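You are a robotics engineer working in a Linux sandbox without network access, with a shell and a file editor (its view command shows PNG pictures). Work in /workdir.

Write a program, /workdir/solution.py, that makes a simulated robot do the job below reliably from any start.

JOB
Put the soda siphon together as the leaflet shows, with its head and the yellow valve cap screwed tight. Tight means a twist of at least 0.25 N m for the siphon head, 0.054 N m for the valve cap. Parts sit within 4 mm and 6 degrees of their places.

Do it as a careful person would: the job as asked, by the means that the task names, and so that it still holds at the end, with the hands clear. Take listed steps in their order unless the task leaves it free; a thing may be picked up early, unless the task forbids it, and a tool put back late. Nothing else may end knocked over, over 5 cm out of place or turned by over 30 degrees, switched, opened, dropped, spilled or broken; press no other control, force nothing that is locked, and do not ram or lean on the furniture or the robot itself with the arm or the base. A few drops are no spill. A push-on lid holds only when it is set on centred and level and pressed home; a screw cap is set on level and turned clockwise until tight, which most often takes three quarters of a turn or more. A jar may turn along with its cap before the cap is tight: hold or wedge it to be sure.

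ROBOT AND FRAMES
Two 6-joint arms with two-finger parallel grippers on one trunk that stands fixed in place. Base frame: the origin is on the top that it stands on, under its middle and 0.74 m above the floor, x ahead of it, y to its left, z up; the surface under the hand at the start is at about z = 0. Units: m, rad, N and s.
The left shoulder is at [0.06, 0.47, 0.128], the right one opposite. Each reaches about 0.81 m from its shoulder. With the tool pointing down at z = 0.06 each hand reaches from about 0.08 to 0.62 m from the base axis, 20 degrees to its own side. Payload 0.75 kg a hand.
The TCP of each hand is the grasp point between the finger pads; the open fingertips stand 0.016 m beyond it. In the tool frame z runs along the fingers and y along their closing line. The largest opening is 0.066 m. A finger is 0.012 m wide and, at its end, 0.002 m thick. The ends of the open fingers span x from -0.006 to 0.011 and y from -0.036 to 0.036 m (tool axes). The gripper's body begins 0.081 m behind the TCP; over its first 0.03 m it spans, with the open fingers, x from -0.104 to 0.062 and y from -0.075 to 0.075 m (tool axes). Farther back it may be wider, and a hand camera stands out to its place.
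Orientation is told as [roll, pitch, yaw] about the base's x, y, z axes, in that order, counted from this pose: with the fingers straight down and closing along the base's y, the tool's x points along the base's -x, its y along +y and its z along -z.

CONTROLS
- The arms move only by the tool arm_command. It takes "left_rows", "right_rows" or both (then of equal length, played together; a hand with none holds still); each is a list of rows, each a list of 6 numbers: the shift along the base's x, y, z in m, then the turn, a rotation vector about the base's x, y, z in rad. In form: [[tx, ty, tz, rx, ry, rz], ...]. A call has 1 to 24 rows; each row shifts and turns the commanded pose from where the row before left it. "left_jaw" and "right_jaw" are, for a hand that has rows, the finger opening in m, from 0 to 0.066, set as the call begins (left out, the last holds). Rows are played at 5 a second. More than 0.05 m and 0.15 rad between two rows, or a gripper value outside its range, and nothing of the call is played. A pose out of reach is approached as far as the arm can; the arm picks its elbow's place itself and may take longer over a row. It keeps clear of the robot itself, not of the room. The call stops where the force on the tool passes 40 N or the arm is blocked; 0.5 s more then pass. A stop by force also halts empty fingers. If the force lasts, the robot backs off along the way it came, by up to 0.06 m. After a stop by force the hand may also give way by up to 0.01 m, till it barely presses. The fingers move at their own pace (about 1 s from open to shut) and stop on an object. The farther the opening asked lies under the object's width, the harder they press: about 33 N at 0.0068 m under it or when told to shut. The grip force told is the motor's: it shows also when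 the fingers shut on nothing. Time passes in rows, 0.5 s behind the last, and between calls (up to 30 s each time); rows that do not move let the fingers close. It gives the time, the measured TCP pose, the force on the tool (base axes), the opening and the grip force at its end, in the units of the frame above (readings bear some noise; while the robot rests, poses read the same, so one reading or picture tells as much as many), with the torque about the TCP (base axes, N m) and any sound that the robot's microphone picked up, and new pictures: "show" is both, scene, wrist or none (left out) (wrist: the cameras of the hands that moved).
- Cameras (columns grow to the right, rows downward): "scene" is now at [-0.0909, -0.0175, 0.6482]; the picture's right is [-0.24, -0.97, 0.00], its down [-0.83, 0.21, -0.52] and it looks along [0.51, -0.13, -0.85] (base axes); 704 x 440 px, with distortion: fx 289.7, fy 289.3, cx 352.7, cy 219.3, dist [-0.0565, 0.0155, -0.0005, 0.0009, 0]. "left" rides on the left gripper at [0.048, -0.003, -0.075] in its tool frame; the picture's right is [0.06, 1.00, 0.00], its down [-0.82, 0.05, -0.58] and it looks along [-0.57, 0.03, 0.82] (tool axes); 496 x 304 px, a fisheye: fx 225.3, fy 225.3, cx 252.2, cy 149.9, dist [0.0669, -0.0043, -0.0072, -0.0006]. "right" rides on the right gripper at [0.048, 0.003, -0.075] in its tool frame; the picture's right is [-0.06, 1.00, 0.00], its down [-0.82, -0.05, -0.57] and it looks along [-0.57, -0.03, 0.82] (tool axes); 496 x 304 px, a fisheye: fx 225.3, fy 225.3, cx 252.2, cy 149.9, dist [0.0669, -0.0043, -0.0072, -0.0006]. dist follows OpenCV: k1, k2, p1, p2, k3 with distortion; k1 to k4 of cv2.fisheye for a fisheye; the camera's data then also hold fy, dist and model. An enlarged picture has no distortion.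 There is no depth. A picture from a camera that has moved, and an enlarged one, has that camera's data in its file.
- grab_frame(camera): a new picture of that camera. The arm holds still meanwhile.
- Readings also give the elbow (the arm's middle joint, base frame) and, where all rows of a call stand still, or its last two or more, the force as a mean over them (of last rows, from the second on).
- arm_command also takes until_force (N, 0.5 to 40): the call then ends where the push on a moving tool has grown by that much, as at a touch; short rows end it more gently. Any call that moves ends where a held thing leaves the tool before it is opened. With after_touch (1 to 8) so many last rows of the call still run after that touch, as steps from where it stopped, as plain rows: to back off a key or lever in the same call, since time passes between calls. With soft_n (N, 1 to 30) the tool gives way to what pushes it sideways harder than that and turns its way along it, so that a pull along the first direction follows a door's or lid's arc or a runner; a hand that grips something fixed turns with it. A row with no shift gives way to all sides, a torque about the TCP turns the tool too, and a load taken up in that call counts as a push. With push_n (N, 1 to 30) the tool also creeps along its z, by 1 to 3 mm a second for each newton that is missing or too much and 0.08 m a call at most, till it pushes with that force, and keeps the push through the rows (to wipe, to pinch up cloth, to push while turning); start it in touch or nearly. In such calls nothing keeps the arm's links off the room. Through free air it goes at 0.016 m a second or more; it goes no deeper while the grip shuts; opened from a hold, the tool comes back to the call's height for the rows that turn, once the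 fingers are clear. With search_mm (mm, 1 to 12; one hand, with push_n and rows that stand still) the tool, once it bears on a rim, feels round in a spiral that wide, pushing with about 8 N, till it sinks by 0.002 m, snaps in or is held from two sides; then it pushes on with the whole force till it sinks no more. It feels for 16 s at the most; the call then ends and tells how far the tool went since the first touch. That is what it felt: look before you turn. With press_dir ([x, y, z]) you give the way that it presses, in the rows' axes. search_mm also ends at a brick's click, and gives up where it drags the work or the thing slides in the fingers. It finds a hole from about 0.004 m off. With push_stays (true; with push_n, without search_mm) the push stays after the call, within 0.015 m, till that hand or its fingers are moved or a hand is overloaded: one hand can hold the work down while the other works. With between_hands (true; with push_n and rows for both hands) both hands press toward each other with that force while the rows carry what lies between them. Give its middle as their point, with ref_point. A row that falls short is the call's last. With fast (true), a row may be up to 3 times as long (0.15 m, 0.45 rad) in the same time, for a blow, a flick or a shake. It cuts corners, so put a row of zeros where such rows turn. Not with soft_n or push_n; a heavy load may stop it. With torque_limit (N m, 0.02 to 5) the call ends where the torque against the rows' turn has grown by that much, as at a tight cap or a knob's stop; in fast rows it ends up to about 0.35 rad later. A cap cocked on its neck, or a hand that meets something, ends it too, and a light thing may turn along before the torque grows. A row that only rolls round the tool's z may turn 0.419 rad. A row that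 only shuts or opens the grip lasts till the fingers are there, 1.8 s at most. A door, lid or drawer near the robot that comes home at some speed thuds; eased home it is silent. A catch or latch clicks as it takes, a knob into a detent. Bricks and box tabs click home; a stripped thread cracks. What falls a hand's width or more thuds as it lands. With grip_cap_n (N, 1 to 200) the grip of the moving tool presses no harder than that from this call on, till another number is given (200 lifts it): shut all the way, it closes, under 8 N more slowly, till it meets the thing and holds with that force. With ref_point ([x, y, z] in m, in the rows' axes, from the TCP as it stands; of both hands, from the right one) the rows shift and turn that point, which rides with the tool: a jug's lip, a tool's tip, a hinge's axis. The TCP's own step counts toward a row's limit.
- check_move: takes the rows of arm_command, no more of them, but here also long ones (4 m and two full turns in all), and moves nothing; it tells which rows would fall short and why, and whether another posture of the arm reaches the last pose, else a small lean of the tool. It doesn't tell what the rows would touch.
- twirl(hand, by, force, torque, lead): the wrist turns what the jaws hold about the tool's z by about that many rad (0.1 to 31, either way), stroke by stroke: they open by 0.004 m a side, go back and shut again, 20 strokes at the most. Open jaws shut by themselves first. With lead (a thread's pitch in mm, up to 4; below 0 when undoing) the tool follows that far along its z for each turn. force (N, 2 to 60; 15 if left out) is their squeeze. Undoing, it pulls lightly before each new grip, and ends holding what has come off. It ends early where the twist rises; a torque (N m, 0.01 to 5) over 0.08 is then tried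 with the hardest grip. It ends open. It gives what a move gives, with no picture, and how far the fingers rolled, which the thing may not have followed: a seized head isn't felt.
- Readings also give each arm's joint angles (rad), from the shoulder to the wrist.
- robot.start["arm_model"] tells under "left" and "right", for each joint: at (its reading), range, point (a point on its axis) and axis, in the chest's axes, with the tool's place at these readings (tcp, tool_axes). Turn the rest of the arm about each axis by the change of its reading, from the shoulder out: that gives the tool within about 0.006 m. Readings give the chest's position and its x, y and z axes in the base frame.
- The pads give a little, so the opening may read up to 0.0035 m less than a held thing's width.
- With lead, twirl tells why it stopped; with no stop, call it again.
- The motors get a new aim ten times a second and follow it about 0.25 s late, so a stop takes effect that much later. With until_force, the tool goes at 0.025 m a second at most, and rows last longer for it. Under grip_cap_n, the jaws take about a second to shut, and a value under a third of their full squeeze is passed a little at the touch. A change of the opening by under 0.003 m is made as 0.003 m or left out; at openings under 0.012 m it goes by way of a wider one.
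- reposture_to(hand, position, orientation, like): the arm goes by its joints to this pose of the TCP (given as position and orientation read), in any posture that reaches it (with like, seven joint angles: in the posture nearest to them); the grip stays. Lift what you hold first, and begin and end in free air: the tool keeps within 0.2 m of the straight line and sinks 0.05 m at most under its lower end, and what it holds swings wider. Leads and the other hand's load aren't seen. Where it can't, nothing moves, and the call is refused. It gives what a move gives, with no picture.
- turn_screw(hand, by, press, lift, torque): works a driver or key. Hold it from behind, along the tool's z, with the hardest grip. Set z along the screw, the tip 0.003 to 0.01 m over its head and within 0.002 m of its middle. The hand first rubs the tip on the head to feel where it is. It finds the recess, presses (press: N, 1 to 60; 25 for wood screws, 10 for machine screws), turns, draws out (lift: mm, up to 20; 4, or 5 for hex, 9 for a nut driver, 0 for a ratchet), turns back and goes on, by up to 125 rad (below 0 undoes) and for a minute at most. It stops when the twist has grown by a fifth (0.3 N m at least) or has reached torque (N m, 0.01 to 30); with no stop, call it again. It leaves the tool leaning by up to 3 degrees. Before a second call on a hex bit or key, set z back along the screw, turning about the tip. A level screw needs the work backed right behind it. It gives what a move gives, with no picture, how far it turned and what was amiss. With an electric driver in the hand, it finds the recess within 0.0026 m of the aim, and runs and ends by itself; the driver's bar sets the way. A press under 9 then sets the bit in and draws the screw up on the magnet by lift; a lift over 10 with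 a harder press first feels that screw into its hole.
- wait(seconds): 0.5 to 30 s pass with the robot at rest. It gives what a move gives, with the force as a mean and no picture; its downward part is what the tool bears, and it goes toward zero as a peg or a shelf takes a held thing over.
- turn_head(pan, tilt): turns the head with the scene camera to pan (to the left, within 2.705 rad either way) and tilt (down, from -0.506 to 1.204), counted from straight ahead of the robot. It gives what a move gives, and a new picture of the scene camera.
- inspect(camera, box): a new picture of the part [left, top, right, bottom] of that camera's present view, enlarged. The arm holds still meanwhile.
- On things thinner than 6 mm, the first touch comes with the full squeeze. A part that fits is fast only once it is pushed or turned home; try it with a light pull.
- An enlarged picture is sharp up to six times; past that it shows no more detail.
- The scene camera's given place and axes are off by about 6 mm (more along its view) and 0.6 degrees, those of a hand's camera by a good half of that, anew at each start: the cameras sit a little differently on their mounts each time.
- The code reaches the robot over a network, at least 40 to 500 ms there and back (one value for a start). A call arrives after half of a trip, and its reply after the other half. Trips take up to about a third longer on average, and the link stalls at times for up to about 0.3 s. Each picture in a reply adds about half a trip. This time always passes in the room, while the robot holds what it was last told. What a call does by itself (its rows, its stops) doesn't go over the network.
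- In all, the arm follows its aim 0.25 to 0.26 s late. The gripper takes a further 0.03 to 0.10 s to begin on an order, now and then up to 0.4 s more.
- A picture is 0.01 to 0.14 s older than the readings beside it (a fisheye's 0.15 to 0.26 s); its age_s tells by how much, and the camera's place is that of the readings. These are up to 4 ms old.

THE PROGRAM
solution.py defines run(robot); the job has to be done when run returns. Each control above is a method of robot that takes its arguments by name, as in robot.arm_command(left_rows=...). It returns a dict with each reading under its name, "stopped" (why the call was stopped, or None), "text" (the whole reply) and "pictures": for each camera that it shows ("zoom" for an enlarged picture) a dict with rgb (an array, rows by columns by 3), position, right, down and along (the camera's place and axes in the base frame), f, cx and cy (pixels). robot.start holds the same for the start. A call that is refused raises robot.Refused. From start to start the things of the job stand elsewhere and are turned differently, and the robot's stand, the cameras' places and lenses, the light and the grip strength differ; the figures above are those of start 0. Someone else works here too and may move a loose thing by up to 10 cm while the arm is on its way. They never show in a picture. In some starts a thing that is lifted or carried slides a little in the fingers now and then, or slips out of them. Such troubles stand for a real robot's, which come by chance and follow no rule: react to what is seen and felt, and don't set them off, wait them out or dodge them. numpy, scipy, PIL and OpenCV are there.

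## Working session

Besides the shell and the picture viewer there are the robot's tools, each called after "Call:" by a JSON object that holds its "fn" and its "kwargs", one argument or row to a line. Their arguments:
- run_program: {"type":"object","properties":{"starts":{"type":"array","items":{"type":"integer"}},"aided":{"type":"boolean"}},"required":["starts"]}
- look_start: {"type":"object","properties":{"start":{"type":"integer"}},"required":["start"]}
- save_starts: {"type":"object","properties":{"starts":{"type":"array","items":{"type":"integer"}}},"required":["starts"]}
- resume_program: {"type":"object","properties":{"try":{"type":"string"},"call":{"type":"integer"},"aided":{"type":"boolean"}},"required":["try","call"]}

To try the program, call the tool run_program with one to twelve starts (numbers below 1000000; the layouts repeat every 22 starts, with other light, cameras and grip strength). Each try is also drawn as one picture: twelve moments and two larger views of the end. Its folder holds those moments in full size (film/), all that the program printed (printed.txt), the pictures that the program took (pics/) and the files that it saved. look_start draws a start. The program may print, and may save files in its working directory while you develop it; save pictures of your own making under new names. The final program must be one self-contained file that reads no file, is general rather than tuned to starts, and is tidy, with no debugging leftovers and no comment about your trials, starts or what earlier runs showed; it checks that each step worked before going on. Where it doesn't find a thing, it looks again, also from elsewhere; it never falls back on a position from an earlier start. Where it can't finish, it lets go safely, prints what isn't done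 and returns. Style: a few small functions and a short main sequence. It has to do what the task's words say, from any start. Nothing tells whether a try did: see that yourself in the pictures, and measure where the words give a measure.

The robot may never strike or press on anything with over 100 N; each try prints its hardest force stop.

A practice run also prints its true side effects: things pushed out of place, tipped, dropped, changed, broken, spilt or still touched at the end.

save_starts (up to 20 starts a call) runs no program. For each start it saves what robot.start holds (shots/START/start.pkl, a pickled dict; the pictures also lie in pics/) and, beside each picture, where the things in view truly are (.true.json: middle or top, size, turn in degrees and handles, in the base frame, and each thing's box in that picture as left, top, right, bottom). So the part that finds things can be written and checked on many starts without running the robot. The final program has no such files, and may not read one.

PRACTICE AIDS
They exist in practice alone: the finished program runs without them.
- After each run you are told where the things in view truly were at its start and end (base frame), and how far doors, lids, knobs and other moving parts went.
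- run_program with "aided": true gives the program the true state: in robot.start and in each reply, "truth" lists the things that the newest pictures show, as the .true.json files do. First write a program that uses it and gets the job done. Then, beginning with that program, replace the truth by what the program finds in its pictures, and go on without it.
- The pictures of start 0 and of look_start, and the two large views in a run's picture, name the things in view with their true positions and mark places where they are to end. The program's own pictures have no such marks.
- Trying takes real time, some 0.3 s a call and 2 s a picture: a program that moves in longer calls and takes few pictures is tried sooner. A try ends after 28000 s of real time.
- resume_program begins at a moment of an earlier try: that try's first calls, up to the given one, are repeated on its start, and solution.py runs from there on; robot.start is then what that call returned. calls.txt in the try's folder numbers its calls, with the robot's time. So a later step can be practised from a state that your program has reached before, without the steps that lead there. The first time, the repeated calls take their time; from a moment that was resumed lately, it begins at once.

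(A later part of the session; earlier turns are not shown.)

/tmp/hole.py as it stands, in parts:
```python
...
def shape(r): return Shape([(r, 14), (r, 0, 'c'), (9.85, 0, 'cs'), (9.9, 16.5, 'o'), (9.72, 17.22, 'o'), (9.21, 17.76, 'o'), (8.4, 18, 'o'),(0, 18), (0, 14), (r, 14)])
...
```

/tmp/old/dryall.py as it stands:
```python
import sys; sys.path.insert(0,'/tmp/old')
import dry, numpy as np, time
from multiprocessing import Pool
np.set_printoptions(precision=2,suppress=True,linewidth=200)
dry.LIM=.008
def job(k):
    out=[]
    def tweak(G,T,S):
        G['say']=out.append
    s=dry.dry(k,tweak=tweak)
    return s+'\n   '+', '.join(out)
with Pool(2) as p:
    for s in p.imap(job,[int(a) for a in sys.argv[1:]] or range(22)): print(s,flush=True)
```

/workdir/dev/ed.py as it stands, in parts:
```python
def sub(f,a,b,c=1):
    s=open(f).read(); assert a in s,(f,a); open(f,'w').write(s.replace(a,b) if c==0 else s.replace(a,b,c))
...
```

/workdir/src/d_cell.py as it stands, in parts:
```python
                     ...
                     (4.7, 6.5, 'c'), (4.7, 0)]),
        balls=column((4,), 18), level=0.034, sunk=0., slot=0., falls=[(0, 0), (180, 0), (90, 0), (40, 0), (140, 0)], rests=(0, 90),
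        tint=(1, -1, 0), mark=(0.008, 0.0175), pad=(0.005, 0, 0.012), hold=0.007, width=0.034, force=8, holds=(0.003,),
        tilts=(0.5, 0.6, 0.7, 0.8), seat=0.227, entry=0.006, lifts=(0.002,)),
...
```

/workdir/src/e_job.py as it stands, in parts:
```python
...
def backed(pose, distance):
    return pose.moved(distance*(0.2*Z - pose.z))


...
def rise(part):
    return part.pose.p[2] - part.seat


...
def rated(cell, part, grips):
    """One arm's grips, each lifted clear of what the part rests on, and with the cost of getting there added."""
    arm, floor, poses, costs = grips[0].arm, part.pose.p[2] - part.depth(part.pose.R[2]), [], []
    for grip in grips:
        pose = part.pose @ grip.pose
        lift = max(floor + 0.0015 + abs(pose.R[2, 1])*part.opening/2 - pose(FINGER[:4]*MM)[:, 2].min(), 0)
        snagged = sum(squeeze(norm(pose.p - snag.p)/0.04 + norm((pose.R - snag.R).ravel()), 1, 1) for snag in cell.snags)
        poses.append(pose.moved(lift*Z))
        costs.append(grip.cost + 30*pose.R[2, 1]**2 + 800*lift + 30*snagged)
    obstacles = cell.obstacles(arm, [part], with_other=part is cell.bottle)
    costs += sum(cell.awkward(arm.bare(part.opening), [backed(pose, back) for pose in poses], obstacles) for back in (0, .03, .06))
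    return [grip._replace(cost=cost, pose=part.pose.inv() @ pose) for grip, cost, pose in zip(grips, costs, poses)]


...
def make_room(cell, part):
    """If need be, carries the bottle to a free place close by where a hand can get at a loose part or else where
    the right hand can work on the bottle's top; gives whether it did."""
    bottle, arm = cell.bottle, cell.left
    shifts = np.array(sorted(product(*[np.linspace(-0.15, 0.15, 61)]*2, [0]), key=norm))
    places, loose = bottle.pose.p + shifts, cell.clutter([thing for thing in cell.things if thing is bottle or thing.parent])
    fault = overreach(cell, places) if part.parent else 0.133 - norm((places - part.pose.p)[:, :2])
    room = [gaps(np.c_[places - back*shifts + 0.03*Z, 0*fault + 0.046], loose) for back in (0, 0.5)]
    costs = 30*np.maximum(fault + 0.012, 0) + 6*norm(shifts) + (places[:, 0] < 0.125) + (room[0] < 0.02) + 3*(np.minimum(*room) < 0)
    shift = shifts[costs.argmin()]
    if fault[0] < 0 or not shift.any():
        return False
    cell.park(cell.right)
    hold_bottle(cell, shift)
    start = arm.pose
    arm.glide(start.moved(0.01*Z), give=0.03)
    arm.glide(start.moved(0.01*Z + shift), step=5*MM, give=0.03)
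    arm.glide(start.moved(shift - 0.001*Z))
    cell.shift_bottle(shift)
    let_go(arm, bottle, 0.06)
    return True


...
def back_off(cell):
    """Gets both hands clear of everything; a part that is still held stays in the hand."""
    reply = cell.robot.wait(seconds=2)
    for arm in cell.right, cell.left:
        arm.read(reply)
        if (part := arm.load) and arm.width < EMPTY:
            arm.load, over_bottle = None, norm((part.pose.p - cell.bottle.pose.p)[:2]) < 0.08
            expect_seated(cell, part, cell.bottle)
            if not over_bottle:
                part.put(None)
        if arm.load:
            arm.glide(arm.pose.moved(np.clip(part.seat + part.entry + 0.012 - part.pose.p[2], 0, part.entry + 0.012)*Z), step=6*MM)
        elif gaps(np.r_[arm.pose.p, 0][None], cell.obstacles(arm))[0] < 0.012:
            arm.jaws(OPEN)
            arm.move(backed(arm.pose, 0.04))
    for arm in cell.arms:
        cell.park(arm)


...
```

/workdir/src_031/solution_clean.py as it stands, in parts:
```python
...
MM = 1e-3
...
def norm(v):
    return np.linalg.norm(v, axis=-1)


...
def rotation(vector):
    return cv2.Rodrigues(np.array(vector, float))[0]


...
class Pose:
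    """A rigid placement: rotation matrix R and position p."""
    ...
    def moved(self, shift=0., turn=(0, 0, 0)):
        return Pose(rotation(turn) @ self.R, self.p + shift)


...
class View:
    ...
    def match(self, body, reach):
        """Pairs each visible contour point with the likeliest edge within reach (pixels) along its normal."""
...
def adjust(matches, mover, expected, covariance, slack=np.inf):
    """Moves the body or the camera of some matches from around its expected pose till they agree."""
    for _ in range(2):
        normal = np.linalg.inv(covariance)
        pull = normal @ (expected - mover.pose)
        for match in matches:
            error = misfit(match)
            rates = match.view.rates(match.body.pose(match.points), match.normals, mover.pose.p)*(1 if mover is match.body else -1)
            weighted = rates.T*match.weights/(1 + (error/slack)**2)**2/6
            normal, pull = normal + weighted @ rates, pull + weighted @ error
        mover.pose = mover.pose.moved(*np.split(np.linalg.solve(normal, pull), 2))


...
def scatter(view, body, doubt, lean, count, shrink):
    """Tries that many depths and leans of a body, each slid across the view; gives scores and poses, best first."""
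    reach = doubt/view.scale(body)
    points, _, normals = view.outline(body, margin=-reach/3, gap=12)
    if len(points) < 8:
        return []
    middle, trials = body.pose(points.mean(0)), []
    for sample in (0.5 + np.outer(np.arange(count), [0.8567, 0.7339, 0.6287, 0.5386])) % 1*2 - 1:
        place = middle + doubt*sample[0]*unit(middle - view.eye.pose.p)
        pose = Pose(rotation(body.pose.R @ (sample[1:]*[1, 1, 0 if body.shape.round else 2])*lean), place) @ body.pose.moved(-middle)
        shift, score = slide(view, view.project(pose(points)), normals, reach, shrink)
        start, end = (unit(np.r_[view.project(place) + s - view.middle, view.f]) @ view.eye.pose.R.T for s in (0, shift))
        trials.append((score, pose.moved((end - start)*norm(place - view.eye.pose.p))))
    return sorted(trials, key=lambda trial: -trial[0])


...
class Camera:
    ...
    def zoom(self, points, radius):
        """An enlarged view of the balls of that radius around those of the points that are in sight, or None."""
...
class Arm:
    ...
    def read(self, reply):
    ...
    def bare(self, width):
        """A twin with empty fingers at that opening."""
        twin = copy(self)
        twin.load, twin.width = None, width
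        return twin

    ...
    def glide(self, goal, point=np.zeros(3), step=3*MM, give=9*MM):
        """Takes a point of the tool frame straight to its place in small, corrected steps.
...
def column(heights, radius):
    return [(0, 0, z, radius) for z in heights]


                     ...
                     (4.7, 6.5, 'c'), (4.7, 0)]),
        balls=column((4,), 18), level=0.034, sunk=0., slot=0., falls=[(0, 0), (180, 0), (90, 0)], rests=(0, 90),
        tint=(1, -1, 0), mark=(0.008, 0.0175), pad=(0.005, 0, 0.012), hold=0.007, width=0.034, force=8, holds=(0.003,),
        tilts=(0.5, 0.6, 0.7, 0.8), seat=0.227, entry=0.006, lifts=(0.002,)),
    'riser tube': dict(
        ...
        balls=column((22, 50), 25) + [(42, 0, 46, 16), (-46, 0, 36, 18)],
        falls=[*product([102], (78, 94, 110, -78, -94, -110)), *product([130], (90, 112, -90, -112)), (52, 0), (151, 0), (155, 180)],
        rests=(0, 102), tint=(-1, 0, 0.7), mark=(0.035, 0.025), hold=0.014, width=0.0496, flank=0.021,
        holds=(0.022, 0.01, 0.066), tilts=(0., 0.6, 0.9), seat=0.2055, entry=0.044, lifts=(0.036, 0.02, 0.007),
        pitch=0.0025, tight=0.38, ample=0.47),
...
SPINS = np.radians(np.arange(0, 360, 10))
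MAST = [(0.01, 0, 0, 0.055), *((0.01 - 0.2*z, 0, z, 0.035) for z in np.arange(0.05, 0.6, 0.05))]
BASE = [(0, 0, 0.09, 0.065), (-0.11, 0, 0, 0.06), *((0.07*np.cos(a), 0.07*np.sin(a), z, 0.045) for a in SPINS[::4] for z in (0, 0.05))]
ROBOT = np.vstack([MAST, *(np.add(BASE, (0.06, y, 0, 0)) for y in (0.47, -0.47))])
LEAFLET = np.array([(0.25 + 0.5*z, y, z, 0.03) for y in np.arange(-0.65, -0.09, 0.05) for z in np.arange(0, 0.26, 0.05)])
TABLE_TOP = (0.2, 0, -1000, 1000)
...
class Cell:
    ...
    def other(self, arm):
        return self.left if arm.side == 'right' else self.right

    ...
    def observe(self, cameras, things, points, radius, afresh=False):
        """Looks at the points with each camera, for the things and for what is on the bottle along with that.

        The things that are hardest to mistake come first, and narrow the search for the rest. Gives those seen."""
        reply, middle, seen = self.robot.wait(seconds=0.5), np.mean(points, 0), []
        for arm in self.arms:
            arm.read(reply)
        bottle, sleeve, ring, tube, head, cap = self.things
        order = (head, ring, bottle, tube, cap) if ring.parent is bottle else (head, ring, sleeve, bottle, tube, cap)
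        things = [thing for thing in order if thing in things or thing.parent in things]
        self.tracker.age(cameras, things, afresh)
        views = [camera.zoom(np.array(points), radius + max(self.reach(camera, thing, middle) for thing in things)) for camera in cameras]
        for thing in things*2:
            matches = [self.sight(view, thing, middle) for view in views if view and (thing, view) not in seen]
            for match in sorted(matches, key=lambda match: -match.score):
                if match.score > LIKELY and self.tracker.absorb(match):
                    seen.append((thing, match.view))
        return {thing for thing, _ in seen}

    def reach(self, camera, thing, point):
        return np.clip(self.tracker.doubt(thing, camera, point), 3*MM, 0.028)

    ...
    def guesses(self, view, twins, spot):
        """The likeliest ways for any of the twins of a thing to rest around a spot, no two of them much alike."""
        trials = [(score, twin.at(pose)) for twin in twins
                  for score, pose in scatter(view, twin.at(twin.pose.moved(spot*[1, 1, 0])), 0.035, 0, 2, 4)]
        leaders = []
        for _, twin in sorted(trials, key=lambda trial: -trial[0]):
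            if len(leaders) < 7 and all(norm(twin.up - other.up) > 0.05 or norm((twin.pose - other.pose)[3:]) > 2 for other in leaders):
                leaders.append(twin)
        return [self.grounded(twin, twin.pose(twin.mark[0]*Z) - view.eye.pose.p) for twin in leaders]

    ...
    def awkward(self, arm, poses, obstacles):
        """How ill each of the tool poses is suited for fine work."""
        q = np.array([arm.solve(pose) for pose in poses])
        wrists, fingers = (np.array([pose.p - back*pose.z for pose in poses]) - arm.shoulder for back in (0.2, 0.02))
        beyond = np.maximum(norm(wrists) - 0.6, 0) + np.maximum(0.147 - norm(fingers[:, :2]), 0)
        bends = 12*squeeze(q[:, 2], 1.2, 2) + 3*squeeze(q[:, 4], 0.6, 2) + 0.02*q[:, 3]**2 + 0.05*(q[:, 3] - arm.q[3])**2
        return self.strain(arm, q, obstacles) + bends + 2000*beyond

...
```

```bash
cd /workdir && cat src/debug.py src/t1.py src/t3.py dev/dryall.py dev/sum.sh dev/lg.sh; nproc
```

```text
# ================================================================ DEBUG
import pickle, time, os, traceback
np.set_printoptions(precision=2, suppress=True, linewidth=200)
CASES = []
LOG, DBG = [], dict(n=0, truth={}, t=0, f=open('log.txt', 'w', buffering=1))
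NAMES = {'bottle': 'siphon bottle'}
T0 = time.time()
def say(*a): print(f"[{DBG['n']:3d} {DBG['t']:4.0f}s {time.time()-T0:4.0f}w {time.process_time():3.0f}c]", *a, file=DBG['f'])
class Rec:
    def __init__(s, robot):
        s.robot, s.start, s.Refused = robot, robot.start, robot.Refused; s.note(robot.start)
    def note(s, r):
        for t in r.get('truth') or []: DBG['truth'][t['name']] = dict(t, n=DBG['n'])
        DBG['t'] = r.get('time', DBG['t'])
    def __getattr__(s, name):
        if name.startswith('__'): raise AttributeError(name)
        def f(**k):
            DBG['n'] += 1
            r = getattr(s.robot, name)(**k); s.note(r)
            LOG.append((name, k, {a: b for a, b in r.items() if a != 'pictures'}))
            extra = [l[:230] for l in r['text'].split('\n') if l and not l.startswith(('left_', 'right_', 'chest', 'head pan', 'time', 'truth')) and 'joints allow' not in l and 'stops so far' not in l]
            if name not in ('inspect', 'turn_head', 'grab_frame') and (extra or r['stopped']): say('   !!', name, r['stopped'], extra)
            return r
        return f
    def __reduce__(s): return (str, ('robot',))
def tru(thing):
    t = DBG['truth'].get(NAMES.get(thing.name, thing.name))
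    return t and f"true {np.array(t['centre'])*1e3} z{t['foot_top_z']} tilt {t['tilt']} yaw {t['yaw']} @{t['n']}"
def est(thing):
    z = thing.shape.corners[:, 1]
    return f"{thing.name} est {np.round(thing.pose([0, 0, (z.min()+z.max())/2])*1e3, 1)} tilt {np.degrees(arc(Z, thing.pose.z))[:2]}"
def draw(view, body, name, text):
    im = (255*(view.rgb/255.)**0.7).astype(np.uint8)[..., ::-1].copy()
    m = view.match(body, 2)
    for p, e, c in zip(view.project(body.pose(m.points)), misfit(m), m.weights) if m.body else ():
        cv2.circle(im, tuple(int(v) for v in np.round(p*16)), 16, (0, 255, 0) if abs(e) < 1.2 and c > .2 else (255, 0, 255), -1, cv2.LINE_AA, 4)
    cv2.putText(im, text, (3, 16), 0, 0.55, (0, 255, 255), 2)
    cv2.imwrite(name, im, [cv2.IMWRITE_JPEG_QUALITY, 85])
_search = search
def search(view, body, doubt, lean):
    DBG['deep'] = DBG.get('deep', 0) + 1
    try: M = _search(view, body, doubt, lean)
    finally: DBG['deep'] -= 1
    hits, m = M.score, M if M.body else None
    name = getattr(body, 'name', 'fingers').split()[-1]
    d = norm(m.body.pose(m.points.mean(0)) - body.pose(m.points.mean(0)))*1e3 if m and len(m.points) else -1
    if m: DBG.setdefault('seen', []).append(f"{view.eye.name[0]}.{name[:3]} {hits*100:.0f}/{m and len(m.points) or 0} d{d:.1f}/{doubt*1e3:.0f}")
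    if m: draw(view, m.body, f"o{DBG['n']:03d}_{view.eye.name}_{name}.jpg", f"{DBG['n']} {view.eye.name} {name} {hits:.2f}")
    return M
_absorb = Tracker.absorb
def absorb(self, match):
    r = _absorb(self, match)
    if not r: DBG.setdefault('seen', []).append(f'ODDS {match.view.eye.name[0]}.{match.body.name.split()[-1][:3]}')
    return r
Tracker.absorb = absorb
def mid(thing):
    if thing.name == 'bottle': return thing.pose([0, 0, .111])*1e3
    z = thing.shape.corners[:, 1]; return thing.pose([0, 0, (z.min()+z.max())/2])*1e3
_observe = Cell.observe
def observe(self, cameras, things, *a, **k):
    DBG['seen'] = ['AFRESH']*(a[2:] == (True,)); r = _observe(self, cameras, things, *a, **k); s = ''
    for t in [t for t in self.things if t.parent is self.bottle and things == [self.bottle]][-1:] or things[-1:]:
        T = DBG['truth'].get(NAMES.get(t.name, t.name)); B = DBG['truth'].get('siphon bottle')
        if t is self.bottle and len(things) > 1: continue
        s += f" | {np.round(mid(t) - (self.bottle.pose.p*1e3 if self.bottle.pose else 0), 1)} tilt {np.degrees(arc(Z, t.pose.z))[:2].round(1)}"
        if T and B: s += f" true {np.array(T['centre'])*1e3 - np.array(B['centre'])*[1e3, 1e3, 0]} {T['tilt']} y{T['yaw']}"
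    say('  see', ', '.join(DBG['seen']), s, *[f'off{np.degrees(a.offset).round(1)}' for a in self.arms if a.camera is cameras[0]])
    return r
Cell.observe = observe
_locate = Cell.locate
def locate(self, camera, thing):
    DBG['seen'] = []; r = _locate(self, camera, thing); T = DBG['truth'].get(NAMES.get(thing.name, thing.name))
    say('  locate', ', '.join(DBG['seen']), r and (mid(thing).round(0), round(np.degrees(np.arctan2(thing.pose.R[1, 0], thing.pose.R[0, 0])) - 90)), T and (np.array(T['centre'])*1e3, T['yaw']))
    return r
Cell.locate = locate
_follow, _glide = Arm.follow, Arm.glide
def follow(self, path):
    start = self.pose
    try: _follow(self, path)
    finally:
        goal = self.frames(path[-1])[-1]; e = self.pose - goal
        say(f"{self.side} move by {((goal.p-start.p)*1e3).round(0)} to {(goal.p*1e3).round(0)} err {(e[:3]*1e3).round(1)} {np.degrees(e[3:]).round(1)} q {self.q} w {self.width}")
_drive = Arm.drive
def drive(self, aims):
    _drive(self, aims); DBG.setdefault('trace', []).append((self.pose, 0))
Arm.drive = drive
def glide(self, goal, point=np.zeros(3), *a, **k):
    DBG['trace'] = []; start = self.pose(point); ok = _glide(self, goal, point, *a, **k)
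    e = np.array([p(point) - goal(point) for p, _ in DBG['trace']]).reshape(-1, 3)*1e3; al = unit(goal(point) - start)
    side = norm(e - np.outer(e @ al, al))
    say(f"{self.side} glide by {((goal(point)-start)*1e3).round(1)} err {((self.pose(point)-goal(point))*1e3).round(1)} {np.degrees((self.pose-goal)[3:]).round(1)} left {' '.join(f'{v:.0f}' for v in -e @ al)} side {' '.join(f'{v:.1f}' for v in side)} F {self.reply[self.side+'_force']} w {self.width}")
    return ok
Arm.follow, Arm.glide = follow, glide
_jaws = Arm.jaws
def jaws(self, opening, **k):
    _jaws(self, opening, **k); say(self.side, 'jaws', opening, k, '->', self.width, self.reply[self.side + '_gripper_force'])
Arm.jaws = jaws
def checkpoint(cell, name):
    say('==== checkpoint', name, 'call', DBG['n'])
    P = lambda p: p and (p.R.tolist(), p.p.tolist()); N = lambda o: o and getattr(o, 'name', None) or o and o.side
    S = dict(n=DBG['n'], scene=P(cell.scene.pose), arms=[dict(offset=a.offset.tolist(), aim=a.aim.tolist(), mount=P(a.mount), load=N(a.load)) for a in cell.arms],
             things=[dict(pose=P(t.pose), local=P(t.local), parent=N(t.parent), sunk=t.sunk, squash=t.squash.tolist(), level=t.level, fitted=t.fitted, up=t.up.tolist(), handled=t.handled) for t in cell.things], block=P(cell.block), cov=cell.tracker.covariance.tolist())
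    open(f'cp_{DBG["n"]}_{name.split()[-1]}.txt', 'w').write(repr(S))
def restore(robot, S):
    robot.start = dict(robot.wait(seconds=.5), pictures={c: robot.grab_frame(camera=c)['pictures'][c] for c in ('left', 'right')})
    cell = _Cell(robot); P = lambda p: p and Pose(*p); cell.scene.pose = P(S['scene'])
    N = {None: None, 'left': cell.left, 'right': cell.right, **{t.name: t for t in cell.things}}
    for t, s in zip(cell.things, S['things']): t.pose, t.local, t.parent, t.sunk, t.squash = P(s['pose']), P(s['local']), N[s['parent']], s['sunk'], np.array(s['squash']); t.level, t.fitted, t.up, t.handled = s['level'], s['fitted'], np.array(s.get('up', Z)), s.get('handled', s['fitted']); t.held = t.hold
    cell.block = P(S.get('block')) or cell.block
    if 'cov' in S: cell.tracker.covariance = np.array(S['cov'])
    for a, s in zip(cell.arms, S['arms']):
        a.offset, a.aim, a.mount, a.load = np.array(s['offset']), np.array(s['aim']), P(s['mount']), N[s['load']]; a.read(robot.start)
        if S.get('resync'): a.aim = a.q + lead(a.q, 0); a.travelled = 2.
    DBG['n'] += S['n']
    return cell
def gripword(g): return f"{g.arm.side[0]}{g.cost:.0f}" + (f"@{np.arccos(-0.999*g.pose.z[2])*np.sign(-g.pose.R[2, 0]):.1f}" if g.proper else f"M{g.hold*1e3:.0f}")
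_choose = choose_grip
def choose_grip(cell, arms, part, below=None):
    g = _choose(cell, arms, part, below); say('grip', part.name, gripword(g), 'up', part.up); return g
_seated = is_seated
def is_seated(cell, part):
    e = part.pose - part.upright(seat_of(part, cell.bottle)); say('seated', e[:3]*1e3, e[3:]); return _seated(cell, part)
_roll = Arm.roll
def roll(self, angle, pace, *a, **k):
    r = _roll(self, angle, pace, *a, **k); say(f'roll {angle:.2f} q6 {self.q[5]:.3f} lag {self.aim[5]-self.q[5]:.3f} T {twist(self)}', r); return r
Arm.roll = roll
_pull = pull_tight
def pull_tight(arm, part):
    n = len(LOG); r = _pull(arm, part); say(f'pull q6 {arm.q[5]:.3f}', [l[2]['right_wrist_torque'][2] for l in LOG[n:]], r); return r
_wind = wind_back
def tell(part):
    R = DBG['cell'].right; T = DBG['truth'].get(part.name); b = DBG['truth'].get('siphon bottle')
    say(f"q6 {R.q[5]:.3f} T {R.reply['right_wrist_torque'][2]} LT {R.reply['left_wrist_torque'][2]} Fz {R.reply['right_force'][2]} z {part.pose.p[2]*1e3:.1f} w {R.width}", T and (T['foot_top_z'], T['yaw'], T['tilt']) or '', b and b['yaw'])
def wind_back(arm, part): tell(part); _wind(arm, part)
_tighten = tighten
def tighten(cell, arm, part, below): checkpoint(cell, 'held'); _tighten(cell, arm, part, below); tell(part)
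_attempt = attempt
def attempt(action, *arguments):
    def loud(*a):
        try: action(*a)
        except Setback as s: say('SETBACK', s); raise
    return _attempt(loud, *arguments)
_fit = fit_part
def fit_part(cell, part, below, afresh):
    if part.name in list(KINDS)[1:][STEPS]:
        if not afresh: checkpoint(cell, part.name)
        _fit(cell, part, below, afresh)
_ready, _Cell = get_ready, Cell
def get_ready(cell): STATE or _ready(cell)
def Cell(robot):
    DBG['cell'] = restore(robot, STATE) if STATE else _Cell(robot); return DBG['cell']
_run = run
def run(robot):
    pickle.dump(dict(robot.start), open('start.pkl', 'wb'))
    try: _run(Rec(robot))
    except Exception: say(traceback.format_exc()); print(traceback.format_exc()[-600:])
    finally:
        pickle.dump(LOG, open('log.pkl', 'wb'))


STATE, STEPS = None, slice(0, 3)


DROP = {'neck sleeve': 1, 'sealing ring': 1, 'riser tube': 1}
_follow0 = Arm.follow
def follow0(self, path):
    part = self.load
    if part and DROP.get(part.name) and len(path) > 12:
        DROP[part.name] -= 1
        rng = np.random.default_rng(int(1e4*sum(self.robot.start['right_position'])) % 1000 + len(part.name) + 1000*DROP[part.name])
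        n = int(min(len(path)*0.7, rng.uniform(2, 30)))
        aims = [q - self.offset + lead(q, 0) for q in path]
        self.drive(aims[:n])
        self.send(aims[n:n + 2], **{self.side + '_jaw': min(OPEN, self.width + 0.012)})
        self.jaws(0.)
        say('FORCED DROP', part.name, (part.pose.p*1e3).round(0))
        raise Setback('forced drop')
    _follow0(self, path)
Arm.follow = follow0
import sys; sys.path.insert(0,'/workdir/dev')
import dry, numpy as np, time
from multiprocessing import Pool
np.set_printoptions(precision=2,suppress=True,linewidth=200)
dry.LIM=.008
def job(k):
    out=[]
    def tweak(G,T,S):
        G['say']=out.append
    s=dry.dry(k,tweak=tweak)
    return s+'\n   '+', '.join(out)
with Pool(2) as p:
    for s in p.imap(job,[int(a) for a in sys.argv[1:]] or range(22)): print(s,flush=True)
#!/bin/bash
# sum.sh RUNPREFIX : pulls, seated errors, setbacks
for r in /workdir/runs/$1_*; do echo "== $(basename $r) AFRESH $(grep -c AFRESH $r/log.txt) ODDS $(grep -c ODDS $r/log.txt) | $(grep -E '\] seated' $r/log.txt | python3 -c "
import sys,re,numpy as np
for l in sys.stdin:
    v=[float(x) for x in re.findall(r'-?\d+\.?\d*(?:e-?\d+)?',l.split('seated')[1])]
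    print('%.1f/%.0f'%(np.linalg.norm(np.multiply(v[:3],[1,1,1.4])),np.degrees(np.linalg.norm(v[3:]))),end=' ')")"
grep -E "pull q6|SETBACK|Traceback|!!" $r/log.txt | grep -v "torque grew" | sed -E 's/^\[ *([0-9]+)[^]]*\]/ \1/; s/0\./\./g; s/,//g; s/pull q6 [-.0-9]+//' | cut -c1-170; done
#!/bin/bash
# lg.sh run from to [width]
awk -v a=$2 -v b=$3 '{n=$0; sub(/^\[ */,"",n); n=n+0; if (n>=a && n<=b) print}' /workdir/runs/$1/log.txt | sed -E 's/^\[ *([0-9]+)[^]]*\]/\1/; s/ left ([-0-9]+ )*side [0-9. ]*/ /; s/ q \[[^]]*\]//; s/  +/ /g' | cut -c1-${4:-300}
2
```

```bash
cd /workdir && export OMP_NUM_THREADS=1 OPENBLAS_NUM_THREADS=1; time timeout 550 python3 dev/dryall.py 3 6 14 10 2>&1 | cut -c1-400
```

```text
3: t389 cpu 70 route 49 bottle moved [ 0. -0.] [] sleeve:53/157/302 ring:55/134/278 tube:40/318/473 head:44/159/292 cap:54/169/319
   sleeve l0@0.6, ring l3@0.5, tube l0@1.0, head r2@0.0, cap r4@0.0
6: t390 cpu 70 route 48 bottle moved [-0. -0.] [] sleeve:57/152/302 ring:52/182/292 tube:41/308/473 head:38/162/290 cap:72/162/319
   sleeve l0@0.6, ring l3@0.5, tube l0@1.0, head r2@0.0, cap r7@0.0
14: t518 cpu 100 route 68 bottle moved [10. 15.] ['Setback: the valve cap has to be taken anew.', 'Setback: the valve cap has to be taken anew.'] sleeve:50/164/312 ring:50/135/286 tube:41/306/471 head:76/129/285 cap:144/122/318
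   sleeve l0@0.6, ring l3@0.6, tube l0@1.1, head r6@0.0, head r3@0.0, cap r22M9, cap r40M9, cap r42@0.6, cap r11@-0.0
10: t382 cpu 70 route 49 bottle moved [-0. -0.] [] sleeve:51/158/303 ring:53/153/276 tube:42/297/474 head:44/146/284 cap:50/181/317
   sleeve l0@0.6, ring l3@0.6, tube l0@1.2, head r2@0.0, cap r7@0.0
real	2m51.948s
user	5m9.493s
sys	0m0.643s
```

```bash
cd /workdir && grep -E "grip |SETBACK" runs/031_start608/log.txt | cut -c1-200; cat dev/dry.py; ls runs | tail -40 | tr '\n' ' '
```

```text
[ 30   34s   75w  13c] grip neck sleeve l0@0.6 up [0. 0. 1.]
[139  175s  278w  43c] grip sealing ring l3@0.6 up [0. 0. 1.]
[217  298s  451w  73c] grip riser tube l0@1.1 up [0. 0. 1.]
[342  447s  701w 107c] grip siphon head r6@-0.0 up [0. 0. 1.]
[405  530s  810w 117c] grip siphon head r3@0.0 up [0. 0. 1.]
[603  894s 1678w 202c] grip valve cap r22M9 up [0. 0. 1.]
[663  984s 1755w 211c] SETBACK the valve cap has to be taken anew
[672 1000s 1784w 219c] grip valve cap r4@0.0 up [0. 0. 1.]
"""Kinematic dry run of the job on saved starts: reports the least clearances of all moves."""
import sys, json, glob, pickle, inspect, numpy as np
from multiprocessing import Pool
SRC=''.join(open(f'/workdir/src/{n}.py').read() for n in ('a_geom','b_vision','c_arm','d_cell','e_job'))
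def box(a,b,c,n=5):
    g=np.stack(np.meshgrid(*[np.linspace(*s,max(2,int(abs(s[1]-s[0])/12)+1)) for s in (a,b,c)]),-1).reshape(-1,3); return g
def STACK():
    f=sys._getframe(1); r=[]
    while f: r.append(f.f_code.co_name); f=f.f_back
    return r
def dry(k, verbose=False, tweak=None):
    G=dict(STATE=None,STEPS=slice(0,5),say=lambda *a:None,tell=lambda *a:None,checkpoint=lambda *a:None)
    exec(SRC,G); g=type('g',(),{}); [setattr(g,a,staticmethod(b) if callable(b) and not isinstance(b,type) else b) for a,b in G.items() if not a.startswith('__')]
    Pose,Arm,Cell,Z=g.Pose,g.Arm,g.Cell,g.Z
    start=pickle.load(open(f'/workdir/shots/{k}/start.pkl','rb'))
    T={}
    for f in glob.glob(f'/workdir/shots/{k}/pics/*.true.json'):
        t=json.load(open(f)); t=t['things'] if isinstance(t,dict) else t; T.update({x['name']:x for x in t})
    T['bottle']=T['siphon bottle']; T.setdefault('drying block',dict(T['sealing ring']))
    class R:
        class Refused(Exception): pass
        def turn_head(s,**k): return start
        def wait(s,**k): return start
    R.start=start
    S=dict(cell=None,res={},t=0,strokes=0)
    G['lead']=lambda q,w: np.zeros(6)
    HAND=np.vstack([box((-22,22),(-75,75),(-72,-108)),box((-28,28),(-28,28),(-81,-230)),box((-104,-40),(-23,23),(-81,-125)),box((35,62),(-9,9),(-70,-100))])*1e-3
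    F=g.FINGER.astype(float); F=np.vstack([F[i]+(F[j]-F[i])*s for i in range(len(F)) for j in range(i) for s in (0,.25,.5,.75,1)])*1e-3
    def pts(arm):
        fr=arm.frames(arm.q); f=F+[0,arm.width/2,0]
        P=[fr[5](np.vstack([HAND,f,f*[1,-1,1]])), fr[2](box((-28,28),(-28,28),(0,-300))*1e-3), fr[0](g.rotation(arm.q[1]*g.Y).dot(box((-25,45),(-45,45),(50,320)).T).T*1e-3)]
        return np.vstack(P)
    def frame(n): t=T[n]; return Pose(g.rotation(np.radians(t['yaw'])*Z),[*t['centre'][:2],0])
    def sdbox(p,h): d=np.abs(p)-h; return g.norm(np.maximum(d,0))+np.minimum(d.max(1),0)
    from scipy.spatial import cKDTree
    def record(arm):
        cell=S['cell']; fs=[f for f in STACK()[2:14]]
        lab=[f for f in fs if f not in ('send','drive','follow','move','glide','<genexpr>','attempt','run','dry','fit_part','<module>','mapstar','worker','_bootstrap','_launch','__init__','job','<listcomp>','<lambda>')][:3]
        part=S.get('part'); P=pts(arm); out={}
        if arm.load and 'travel' in lab:
            c=arm.load.shape.corners; P=np.vstack([P,arm.load.pose(np.vstack([np.c_[c[:,0]*np.cos(a),c[:,0]*np.sin(a),c[:,1]] for a in np.arange(0,6.2,.8)]))])
        trav='travel' in lab
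        if trav and arm.load: S.setdefault('hi',{}).setdefault(arm.load.name.split()[-1],[]).append(arm.load.pose.p[2])
        if trav or 'get_ready' in lab: out['table']=P[:,2].min()
        else: out['table']=P[:len(HAND),2].min()
        B=sdbox(frame('drying block').inv()(P if trav else P[:len(HAND)]),[.105,.04,.034]); out['block']=B.min()
        L=frame('leaflet').inv()(P); out['leaflet']=np.maximum(np.maximum(np.abs(L[:,0])-.21,L[:,2]-.265),(np.abs(L[:,1])-.096*(1-L[:,2]/.265))*.94).min()
        out['mast']=(g.norm(P[:,None]-g.ROBOT[:12,:3])-g.ROBOT[:12,3]).min()
        out['arm']=cKDTree(pts(cell.other(arm))).query(P)[0].min()
        for t in cell.things:
            if t.pose and t is not arm.load:
                own=(t is part or t.parent and (part is None or True) and not trav or t is cell.bottle and not trav)
                Q=P[:len(HAND)] if own and not trav else P
                b=g.placed(t.pose,np.array(t.balls)); out[t.name.split()[-1]]=(g.norm(Q[:,None]-b[:,:3])-b[:,3]).min()
        out['waist']=g.norm((arm.frames(arm.q)[2].p-arm.shoulder)[:2])-.06
        out['limit']=(np.minimum(arm.q-g.LIMITS[0],g.LIMITS[1]-arm.q).min()-.02)*.3
        if 'make_room' in lab[:1]: out={n:v for n,v in out.items() if n in ('mast','arm','leaflet','limit')}
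        for n,v in out.items():
            key=(part and part.name.split()[-1],arm.side[0],'<'.join(lab),n)
            S['res'][key]=min(S['res'].get(key,9),v)
    def send(self,aims,**o):
        for a in aims:
            if np.abs(a-self.q).max()>1e-9 or self.side+'_jaw' in o:
                self.q=self.aim=np.array(a,float); self.place()
                record(self)
            S['t']+=.2
        if self.side+'_jaw' in o:
            w=o[self.side+'_jaw']; self.width=w or S['w']
        self.reply={'stopped':None,self.side+'_wrist_torque':[0,0,0]}; return True
    Arm.send=send; Arm.calibrate=lambda s:None
    def glide(self,goal,*a,**k):
        self.follow(self.line(self.joints,goal,.02)); return g.norm(self.pose.p-goal.p)
    Arm.glide=glide
    _clamp=G['clamp']
    def clamp(arm,part,*a): S['w']=part.width-.001; _clamp(arm,part,*a)
    G['clamp']=clamp
    def stroke(arm,part):
        arm.roll(G['STROKE']-arm.aim[5],.3); S['strokes']+=1; return S['strokes']%3==0
    G['stroke']=stroke
    Cell.observe=lambda s,c,things,*a,**k:[set(s.things)]; G['Tracker'].doubt=lambda *a:0; G['Camera'].zoom=lambda *a:None
    def locate(self,cam,thing,*a):
        t=T[thing.name]; thing.pose=Pose(g.rotation(np.radians(t['yaw']+90)*Z),[*t['centre'][:2],thing.level])
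        return True
    Cell.locate=locate
    _init=Cell.__init__
    def init(s,r): S['cell']=s; _init(s,r); Arm.read=lambda *a:None
    Cell.__init__=init
    _fit=G['fit_part']
    def fit_part(cell,part,*a):
        S['part']=part
        if part in cell.things[1:][G['STEPS']]: _fit(cell,part,*a)
    _ch=G['choose_grip']
    def choose_grip(cell,arms,part,below=None):
        g=_ch(cell,arms,part,below)
        if part is not cell.bottle or g.cost>15: G['say'](f"{part.name.split()[-1]} {g.arm.side[0]}{g.cost:.0f}" + (f"@{np.arccos(-0.999*g.pose.z[2])*np.sign(-g.pose.R[2, 0]):.1f}" if g.proper else f"M{g.hold*1e3:.0f}"))
        return g
    G['choose_grip']=choose_grip
    G['fit_part']=fit_part
    msgs=[]; G['print']=lambda *a: msgs.append(' '.join(map(str,a)))
    if tweak: tweak(G,T,S)
    import time; t0=time.process_time(); _route=Cell.route
    def route(*a):
        t=time.process_time(); r=_route(*a); S['c']=S.get('c',0)+time.process_time()-t; return r
    Cell.route=route
    G['run'](R())
    b=S['cell'].bottle.pose.p[:2]-T['bottle']['centre'][:2]
    s=f"{k}: t{S['t']:.0f} cpu {time.process_time()-t0:.0f} route {S['c']:.0f} bottle moved {np.round(b*1e3)} {msgs} "+' '.join(f'{n}:{len(v)}/{np.mean(v)*1e3:.0f}/{max(v)*1e3:.0f}' for n,v in S.get('hi',{}).items())
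    for key,v in S['res'].items():
        if v<LIM and not (key[3]=='limit' and v>0): s+=f"\n      {key[0]} {key[1]} {key[2]} {key[3]} {v*1e3:.0f}"
    return s
LIM=float(sys.argv[1])*1e-3 if len(sys.argv)>1 and __name__=='__main__' else .01
if __name__=='__main__':
    ks=[int(a) for a in sys.argv[2:]] or list(range(22))
    with Pool(2) as p:
        for s in p.imap(dry,ks): print(s,flush=True)
030_start510 030_start512 030_start518 030_start519 030_start521 031_start501 031_start601 031_start602 031_start603 031_start604 031_start605 031_start608 031_start611 031_start614 031_start616 031_start617 031_start621 032_start700 032_start701 032_start702 032_start703 032_start704 032_start705 033_start710 033_start711 033_start712 033_start713 033_start714 033_start715 034_start714 034_start720 034_start721 034_start722 035_start721 036_start722 036_start723 036_start724 036_start725 036_start726 036_start727 
```

```bash
cd /workdir && ./build.sh src/e_job.py && awk 'length>130 {print FILENAME": "FNR": "length}' src/a_geom.py src/b_vision.py src/c_arm.py src/d_cell.py src/e_job.py; python3 -m pyflakes solution.py 2>&1 | head; grep -n "#" solution.py | grep -v "^[0-9]*:# ---" | cut -c1-150 | head -40
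```

```text
1546 solution.py
src/b_vision.py: 93: 131
src/b_vision.py: 139: 133
src/d_cell.py: 40: 131
src/d_cell.py: 55: 133
src/d_cell.py: 210: 135
src/d_cell.py: 278: 138
src/d_cell.py: 309: 136
src/e_job.py: 91: 131
src/e_job.py: 291: 132
src/e_job.py: 421: 131
python3.13: No module named pyflakes
184:SURE, LIKELY = 0.5, 0.4  # the least scores for a thing that is searched for, and for one that is expected
401:        rise *= np.where((places[..., 0] > 0.25 - height/2) & (places[..., 1] < -0.04), 0.5, 1)  # the leaflet's pictures
410:LIMITS = np.array([[-3.054, -1.815, 0.3, -3.054, -1.833, -3.054],  # the elbow is kept from going straight
415:# The gripper in its tool frame (mm): a finger's y counts from its pad; balls are centre and radius.
631:# What a thing is like. Lengths are in its own frame, whose origin is the middle of the face that it sits on.
632:#   shape, balls: its outline, and balls (mm) that cover it
633:#   level, sunk, slot: the height of its origin as it stands ready, the height under which the drying block hides it,
634:#       and its place along that block
635:#   falls, rests: how else it may come to lie, as its tilt and its roll about its own axis (degrees),
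636:#       and the tilts in which it may be put down
637:#   tint, mark: its colour, and the height and radius of the patch that shows it
638:#   pad, hold, width, force, tilts: the point of the tool that takes it, at what height, how wide it is there,
639:#       how hard it may be squeezed, and the tilts of the tool that suit
640:#   flank, holds: the height at which it is taken when it lies, and the heights that serve only to put it down again
641:#   seat, entry, lifts: the height of its place in the siphon, how far over that it first meets the part below,
642:#       and the heights over that place by which it is lowered
643:#   pitch, tight, ample: for a threaded part, its thread's pitch, the twist as read (the wrist's friction included)
644:#       at which it is tight, and the one that it is turned to as long as the fingers hold
1034:TILTS = -0.7, -0.45, -0.2, 0., 0.25, 0.5, 0.75, 0.95  # the tilts of the tool that the table allows
1035:SIDEWAYS = 1.2, 1.4, 1.6, -1.2, -1.4, -1.6, -1.8  # tilts of the tool against the axis of a part that lies
1036:DETOUR = 18  # the cost of putting a part down and taking it anew
1038:# A way to take a part: the tool's pose in the part's frame, the height at which it holds the part,
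1039:# and whether the part can go on to its seat like that.
```

```bash
cd /workdir && cat dev/ed.py && cat > /tmp/wrap.py <<'EOF'
exec(open('/workdir/dev/ed.py').read())
sub(B, """            rates = match.view.rates(match.body.pose(match.points), match.normals, mover.pose.p)*(1 if mover is match.body else -1)
""", """            sign = 1 if mover is match.body else -1
            rates = sign*match.view.rates(match.body.pose(match.points), match.normals, mover.pose.p)
""")
sub(B, """        pose = Pose(rotation(body.pose.R @ (sample[1:]*[1, 1, 0 if body.shape.round else 2])*lean), place) @ body.pose.moved(-middle)
""", """        turn = body.pose.R @ (sample[1:]*[1, 1, 0 if body.shape.round else 2])*lean
        pose = Pose(rotation(turn), place) @ body.pose.moved(-middle)
""")
sub(D, """        balls=column((4,), 18), level=0.034, sunk=0., slot=0., falls=[(0, 0), (180, 0), (90, 0), (40, 0), (140, 0)], rests=(0, 90),
""", """        balls=column((4,), 18), level=0.034, sunk=0., slot=0.,
        falls=[(0, 0), (180, 0), (90, 0), (40, 0), (140, 0)], rests=(0, 90),
""")
sub(D, """        falls=[*product([102], (78, 94, 110, -78, -94, -110)), *product([130], (90, 112, -90, -112)), (52, 0), (151, 0), (155, 180)],
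""", """        falls=[*product([102], (78, 94, 110, -78, -94, -110)), *product([130], (90, 112, -90, -112)),
               (52, 0), (151, 0), (155, 180)],
""")
sub(D, """BASE = [(0, 0, 0.09, 0.065), (-0.11, 0, 0, 0.06), *((0.07*np.cos(a), 0.07*np.sin(a), z, 0.045) for a in SPINS[::4] for z in (0, 0.05))]
""", """BASE = [(0, 0, 0.09, 0.065), (-0.11, 0, 0, 0.06),
        *((0.07*np.cos(a), 0.07*np.sin(a), z, 0.045) for a in SPINS[::4] for z in (0, 0.05))]
""")
sub(D, """        views = [camera.zoom(np.array(points), radius + max(self.reach(camera, thing, middle) for thing in things)) for camera in cameras]
""", """        views = [camera.zoom(np.array(points), radius + max(self.reach(camera, thing, middle) for thing in things))
                 for camera in cameras]
""")
sub(D, """            if len(leaders) < 7 and all(norm(twin.up - other.up) > 0.05 or norm((twin.pose - other.pose)[3:]) > 2 for other in leaders):
""", """            unlike = (norm(twin.up - other.up) > 0.05 or norm((twin.pose - other.pose)[3:]) > 2 for other in leaders)
            if len(leaders) < 7 and all(unlike):
""")
sub(J, """    costs += sum(cell.awkward(arm.bare(part.opening), [backed(pose, back) for pose in poses], obstacles) for back in (0, .03, .06))
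""", """    costs += sum(cell.awkward(arm.bare(part.opening), [backed(pose, back) for pose in poses], obstacles)
                 for back in (0, 0.03, 0.06))
""")
sub(J, """    costs = 30*np.maximum(fault + 0.012, 0) + 6*norm(shifts) + (places[:, 0] < 0.125) + (room[0] < 0.02) + 3*(np.minimum(*room) < 0)
""", """    costs = 30*np.maximum(fault + 0.012, 0) + 6*norm(shifts) + (places[:, 0] < 0.125)
    costs += (room[0] < 0.02) + 3*(np.minimum(*room) < 0)
""")
sub(J, """            arm.glide(arm.pose.moved(np.clip(part.seat + part.entry + 0.012 - part.pose.p[2], 0, part.entry + 0.012)*Z), step=6*MM)
""", """            clear = part.entry + 0.012
            arm.glide(arm.pose.moved(np.clip(clear - rise(part), 0, clear)*Z), step=6*MM)
""")
EOF
python3 /tmp/wrap.py && ./build.sh src/e_job.py && awk 'length>130 {print FILENAME": "FNR": "length}' solution.py; python3 - <<'EOF'
import ast,re
src=open('/workdir/solution.py').read()
t=ast.parse(src)
names=[n.name for n in ast.walk(t) if isinstance(n,(ast.FunctionDef,ast.ClassDef))]+[x.id for n in t.body if isinstance(n,ast.Assign) for tg in n.targets for x in ast.walk(tg) if isinstance(x,ast.Name)]
print([n for n in names if len(re.findall(r'\b'+n+r'\b',src))<2])
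EOF
mkdir -p src_037 && cp src/*.py src_037/ && cp solution.py src_037/solution_clean.py
```

```text
def sub(f,a,b,c=1):
    s=open(f).read(); assert a in s,(f,a); open(f,'w').write(s.replace(a,b) if c==0 else s.replace(a,b,c))
def between(f,a,b,new):
    s=open(f).read(); i=s.index(a); j=s.index(b,i) if b else len(s); open(f,'w').write(s[:i]+new+s[j:])
A,B,C,D,J,G='src/a_geom.py','src/b_vision.py','src/c_arm.py','src/d_cell.py','src/e_job.py','src/debug.py'
1556 solution.py
['run', '__call__', '__matmul__', '__sub__']
```

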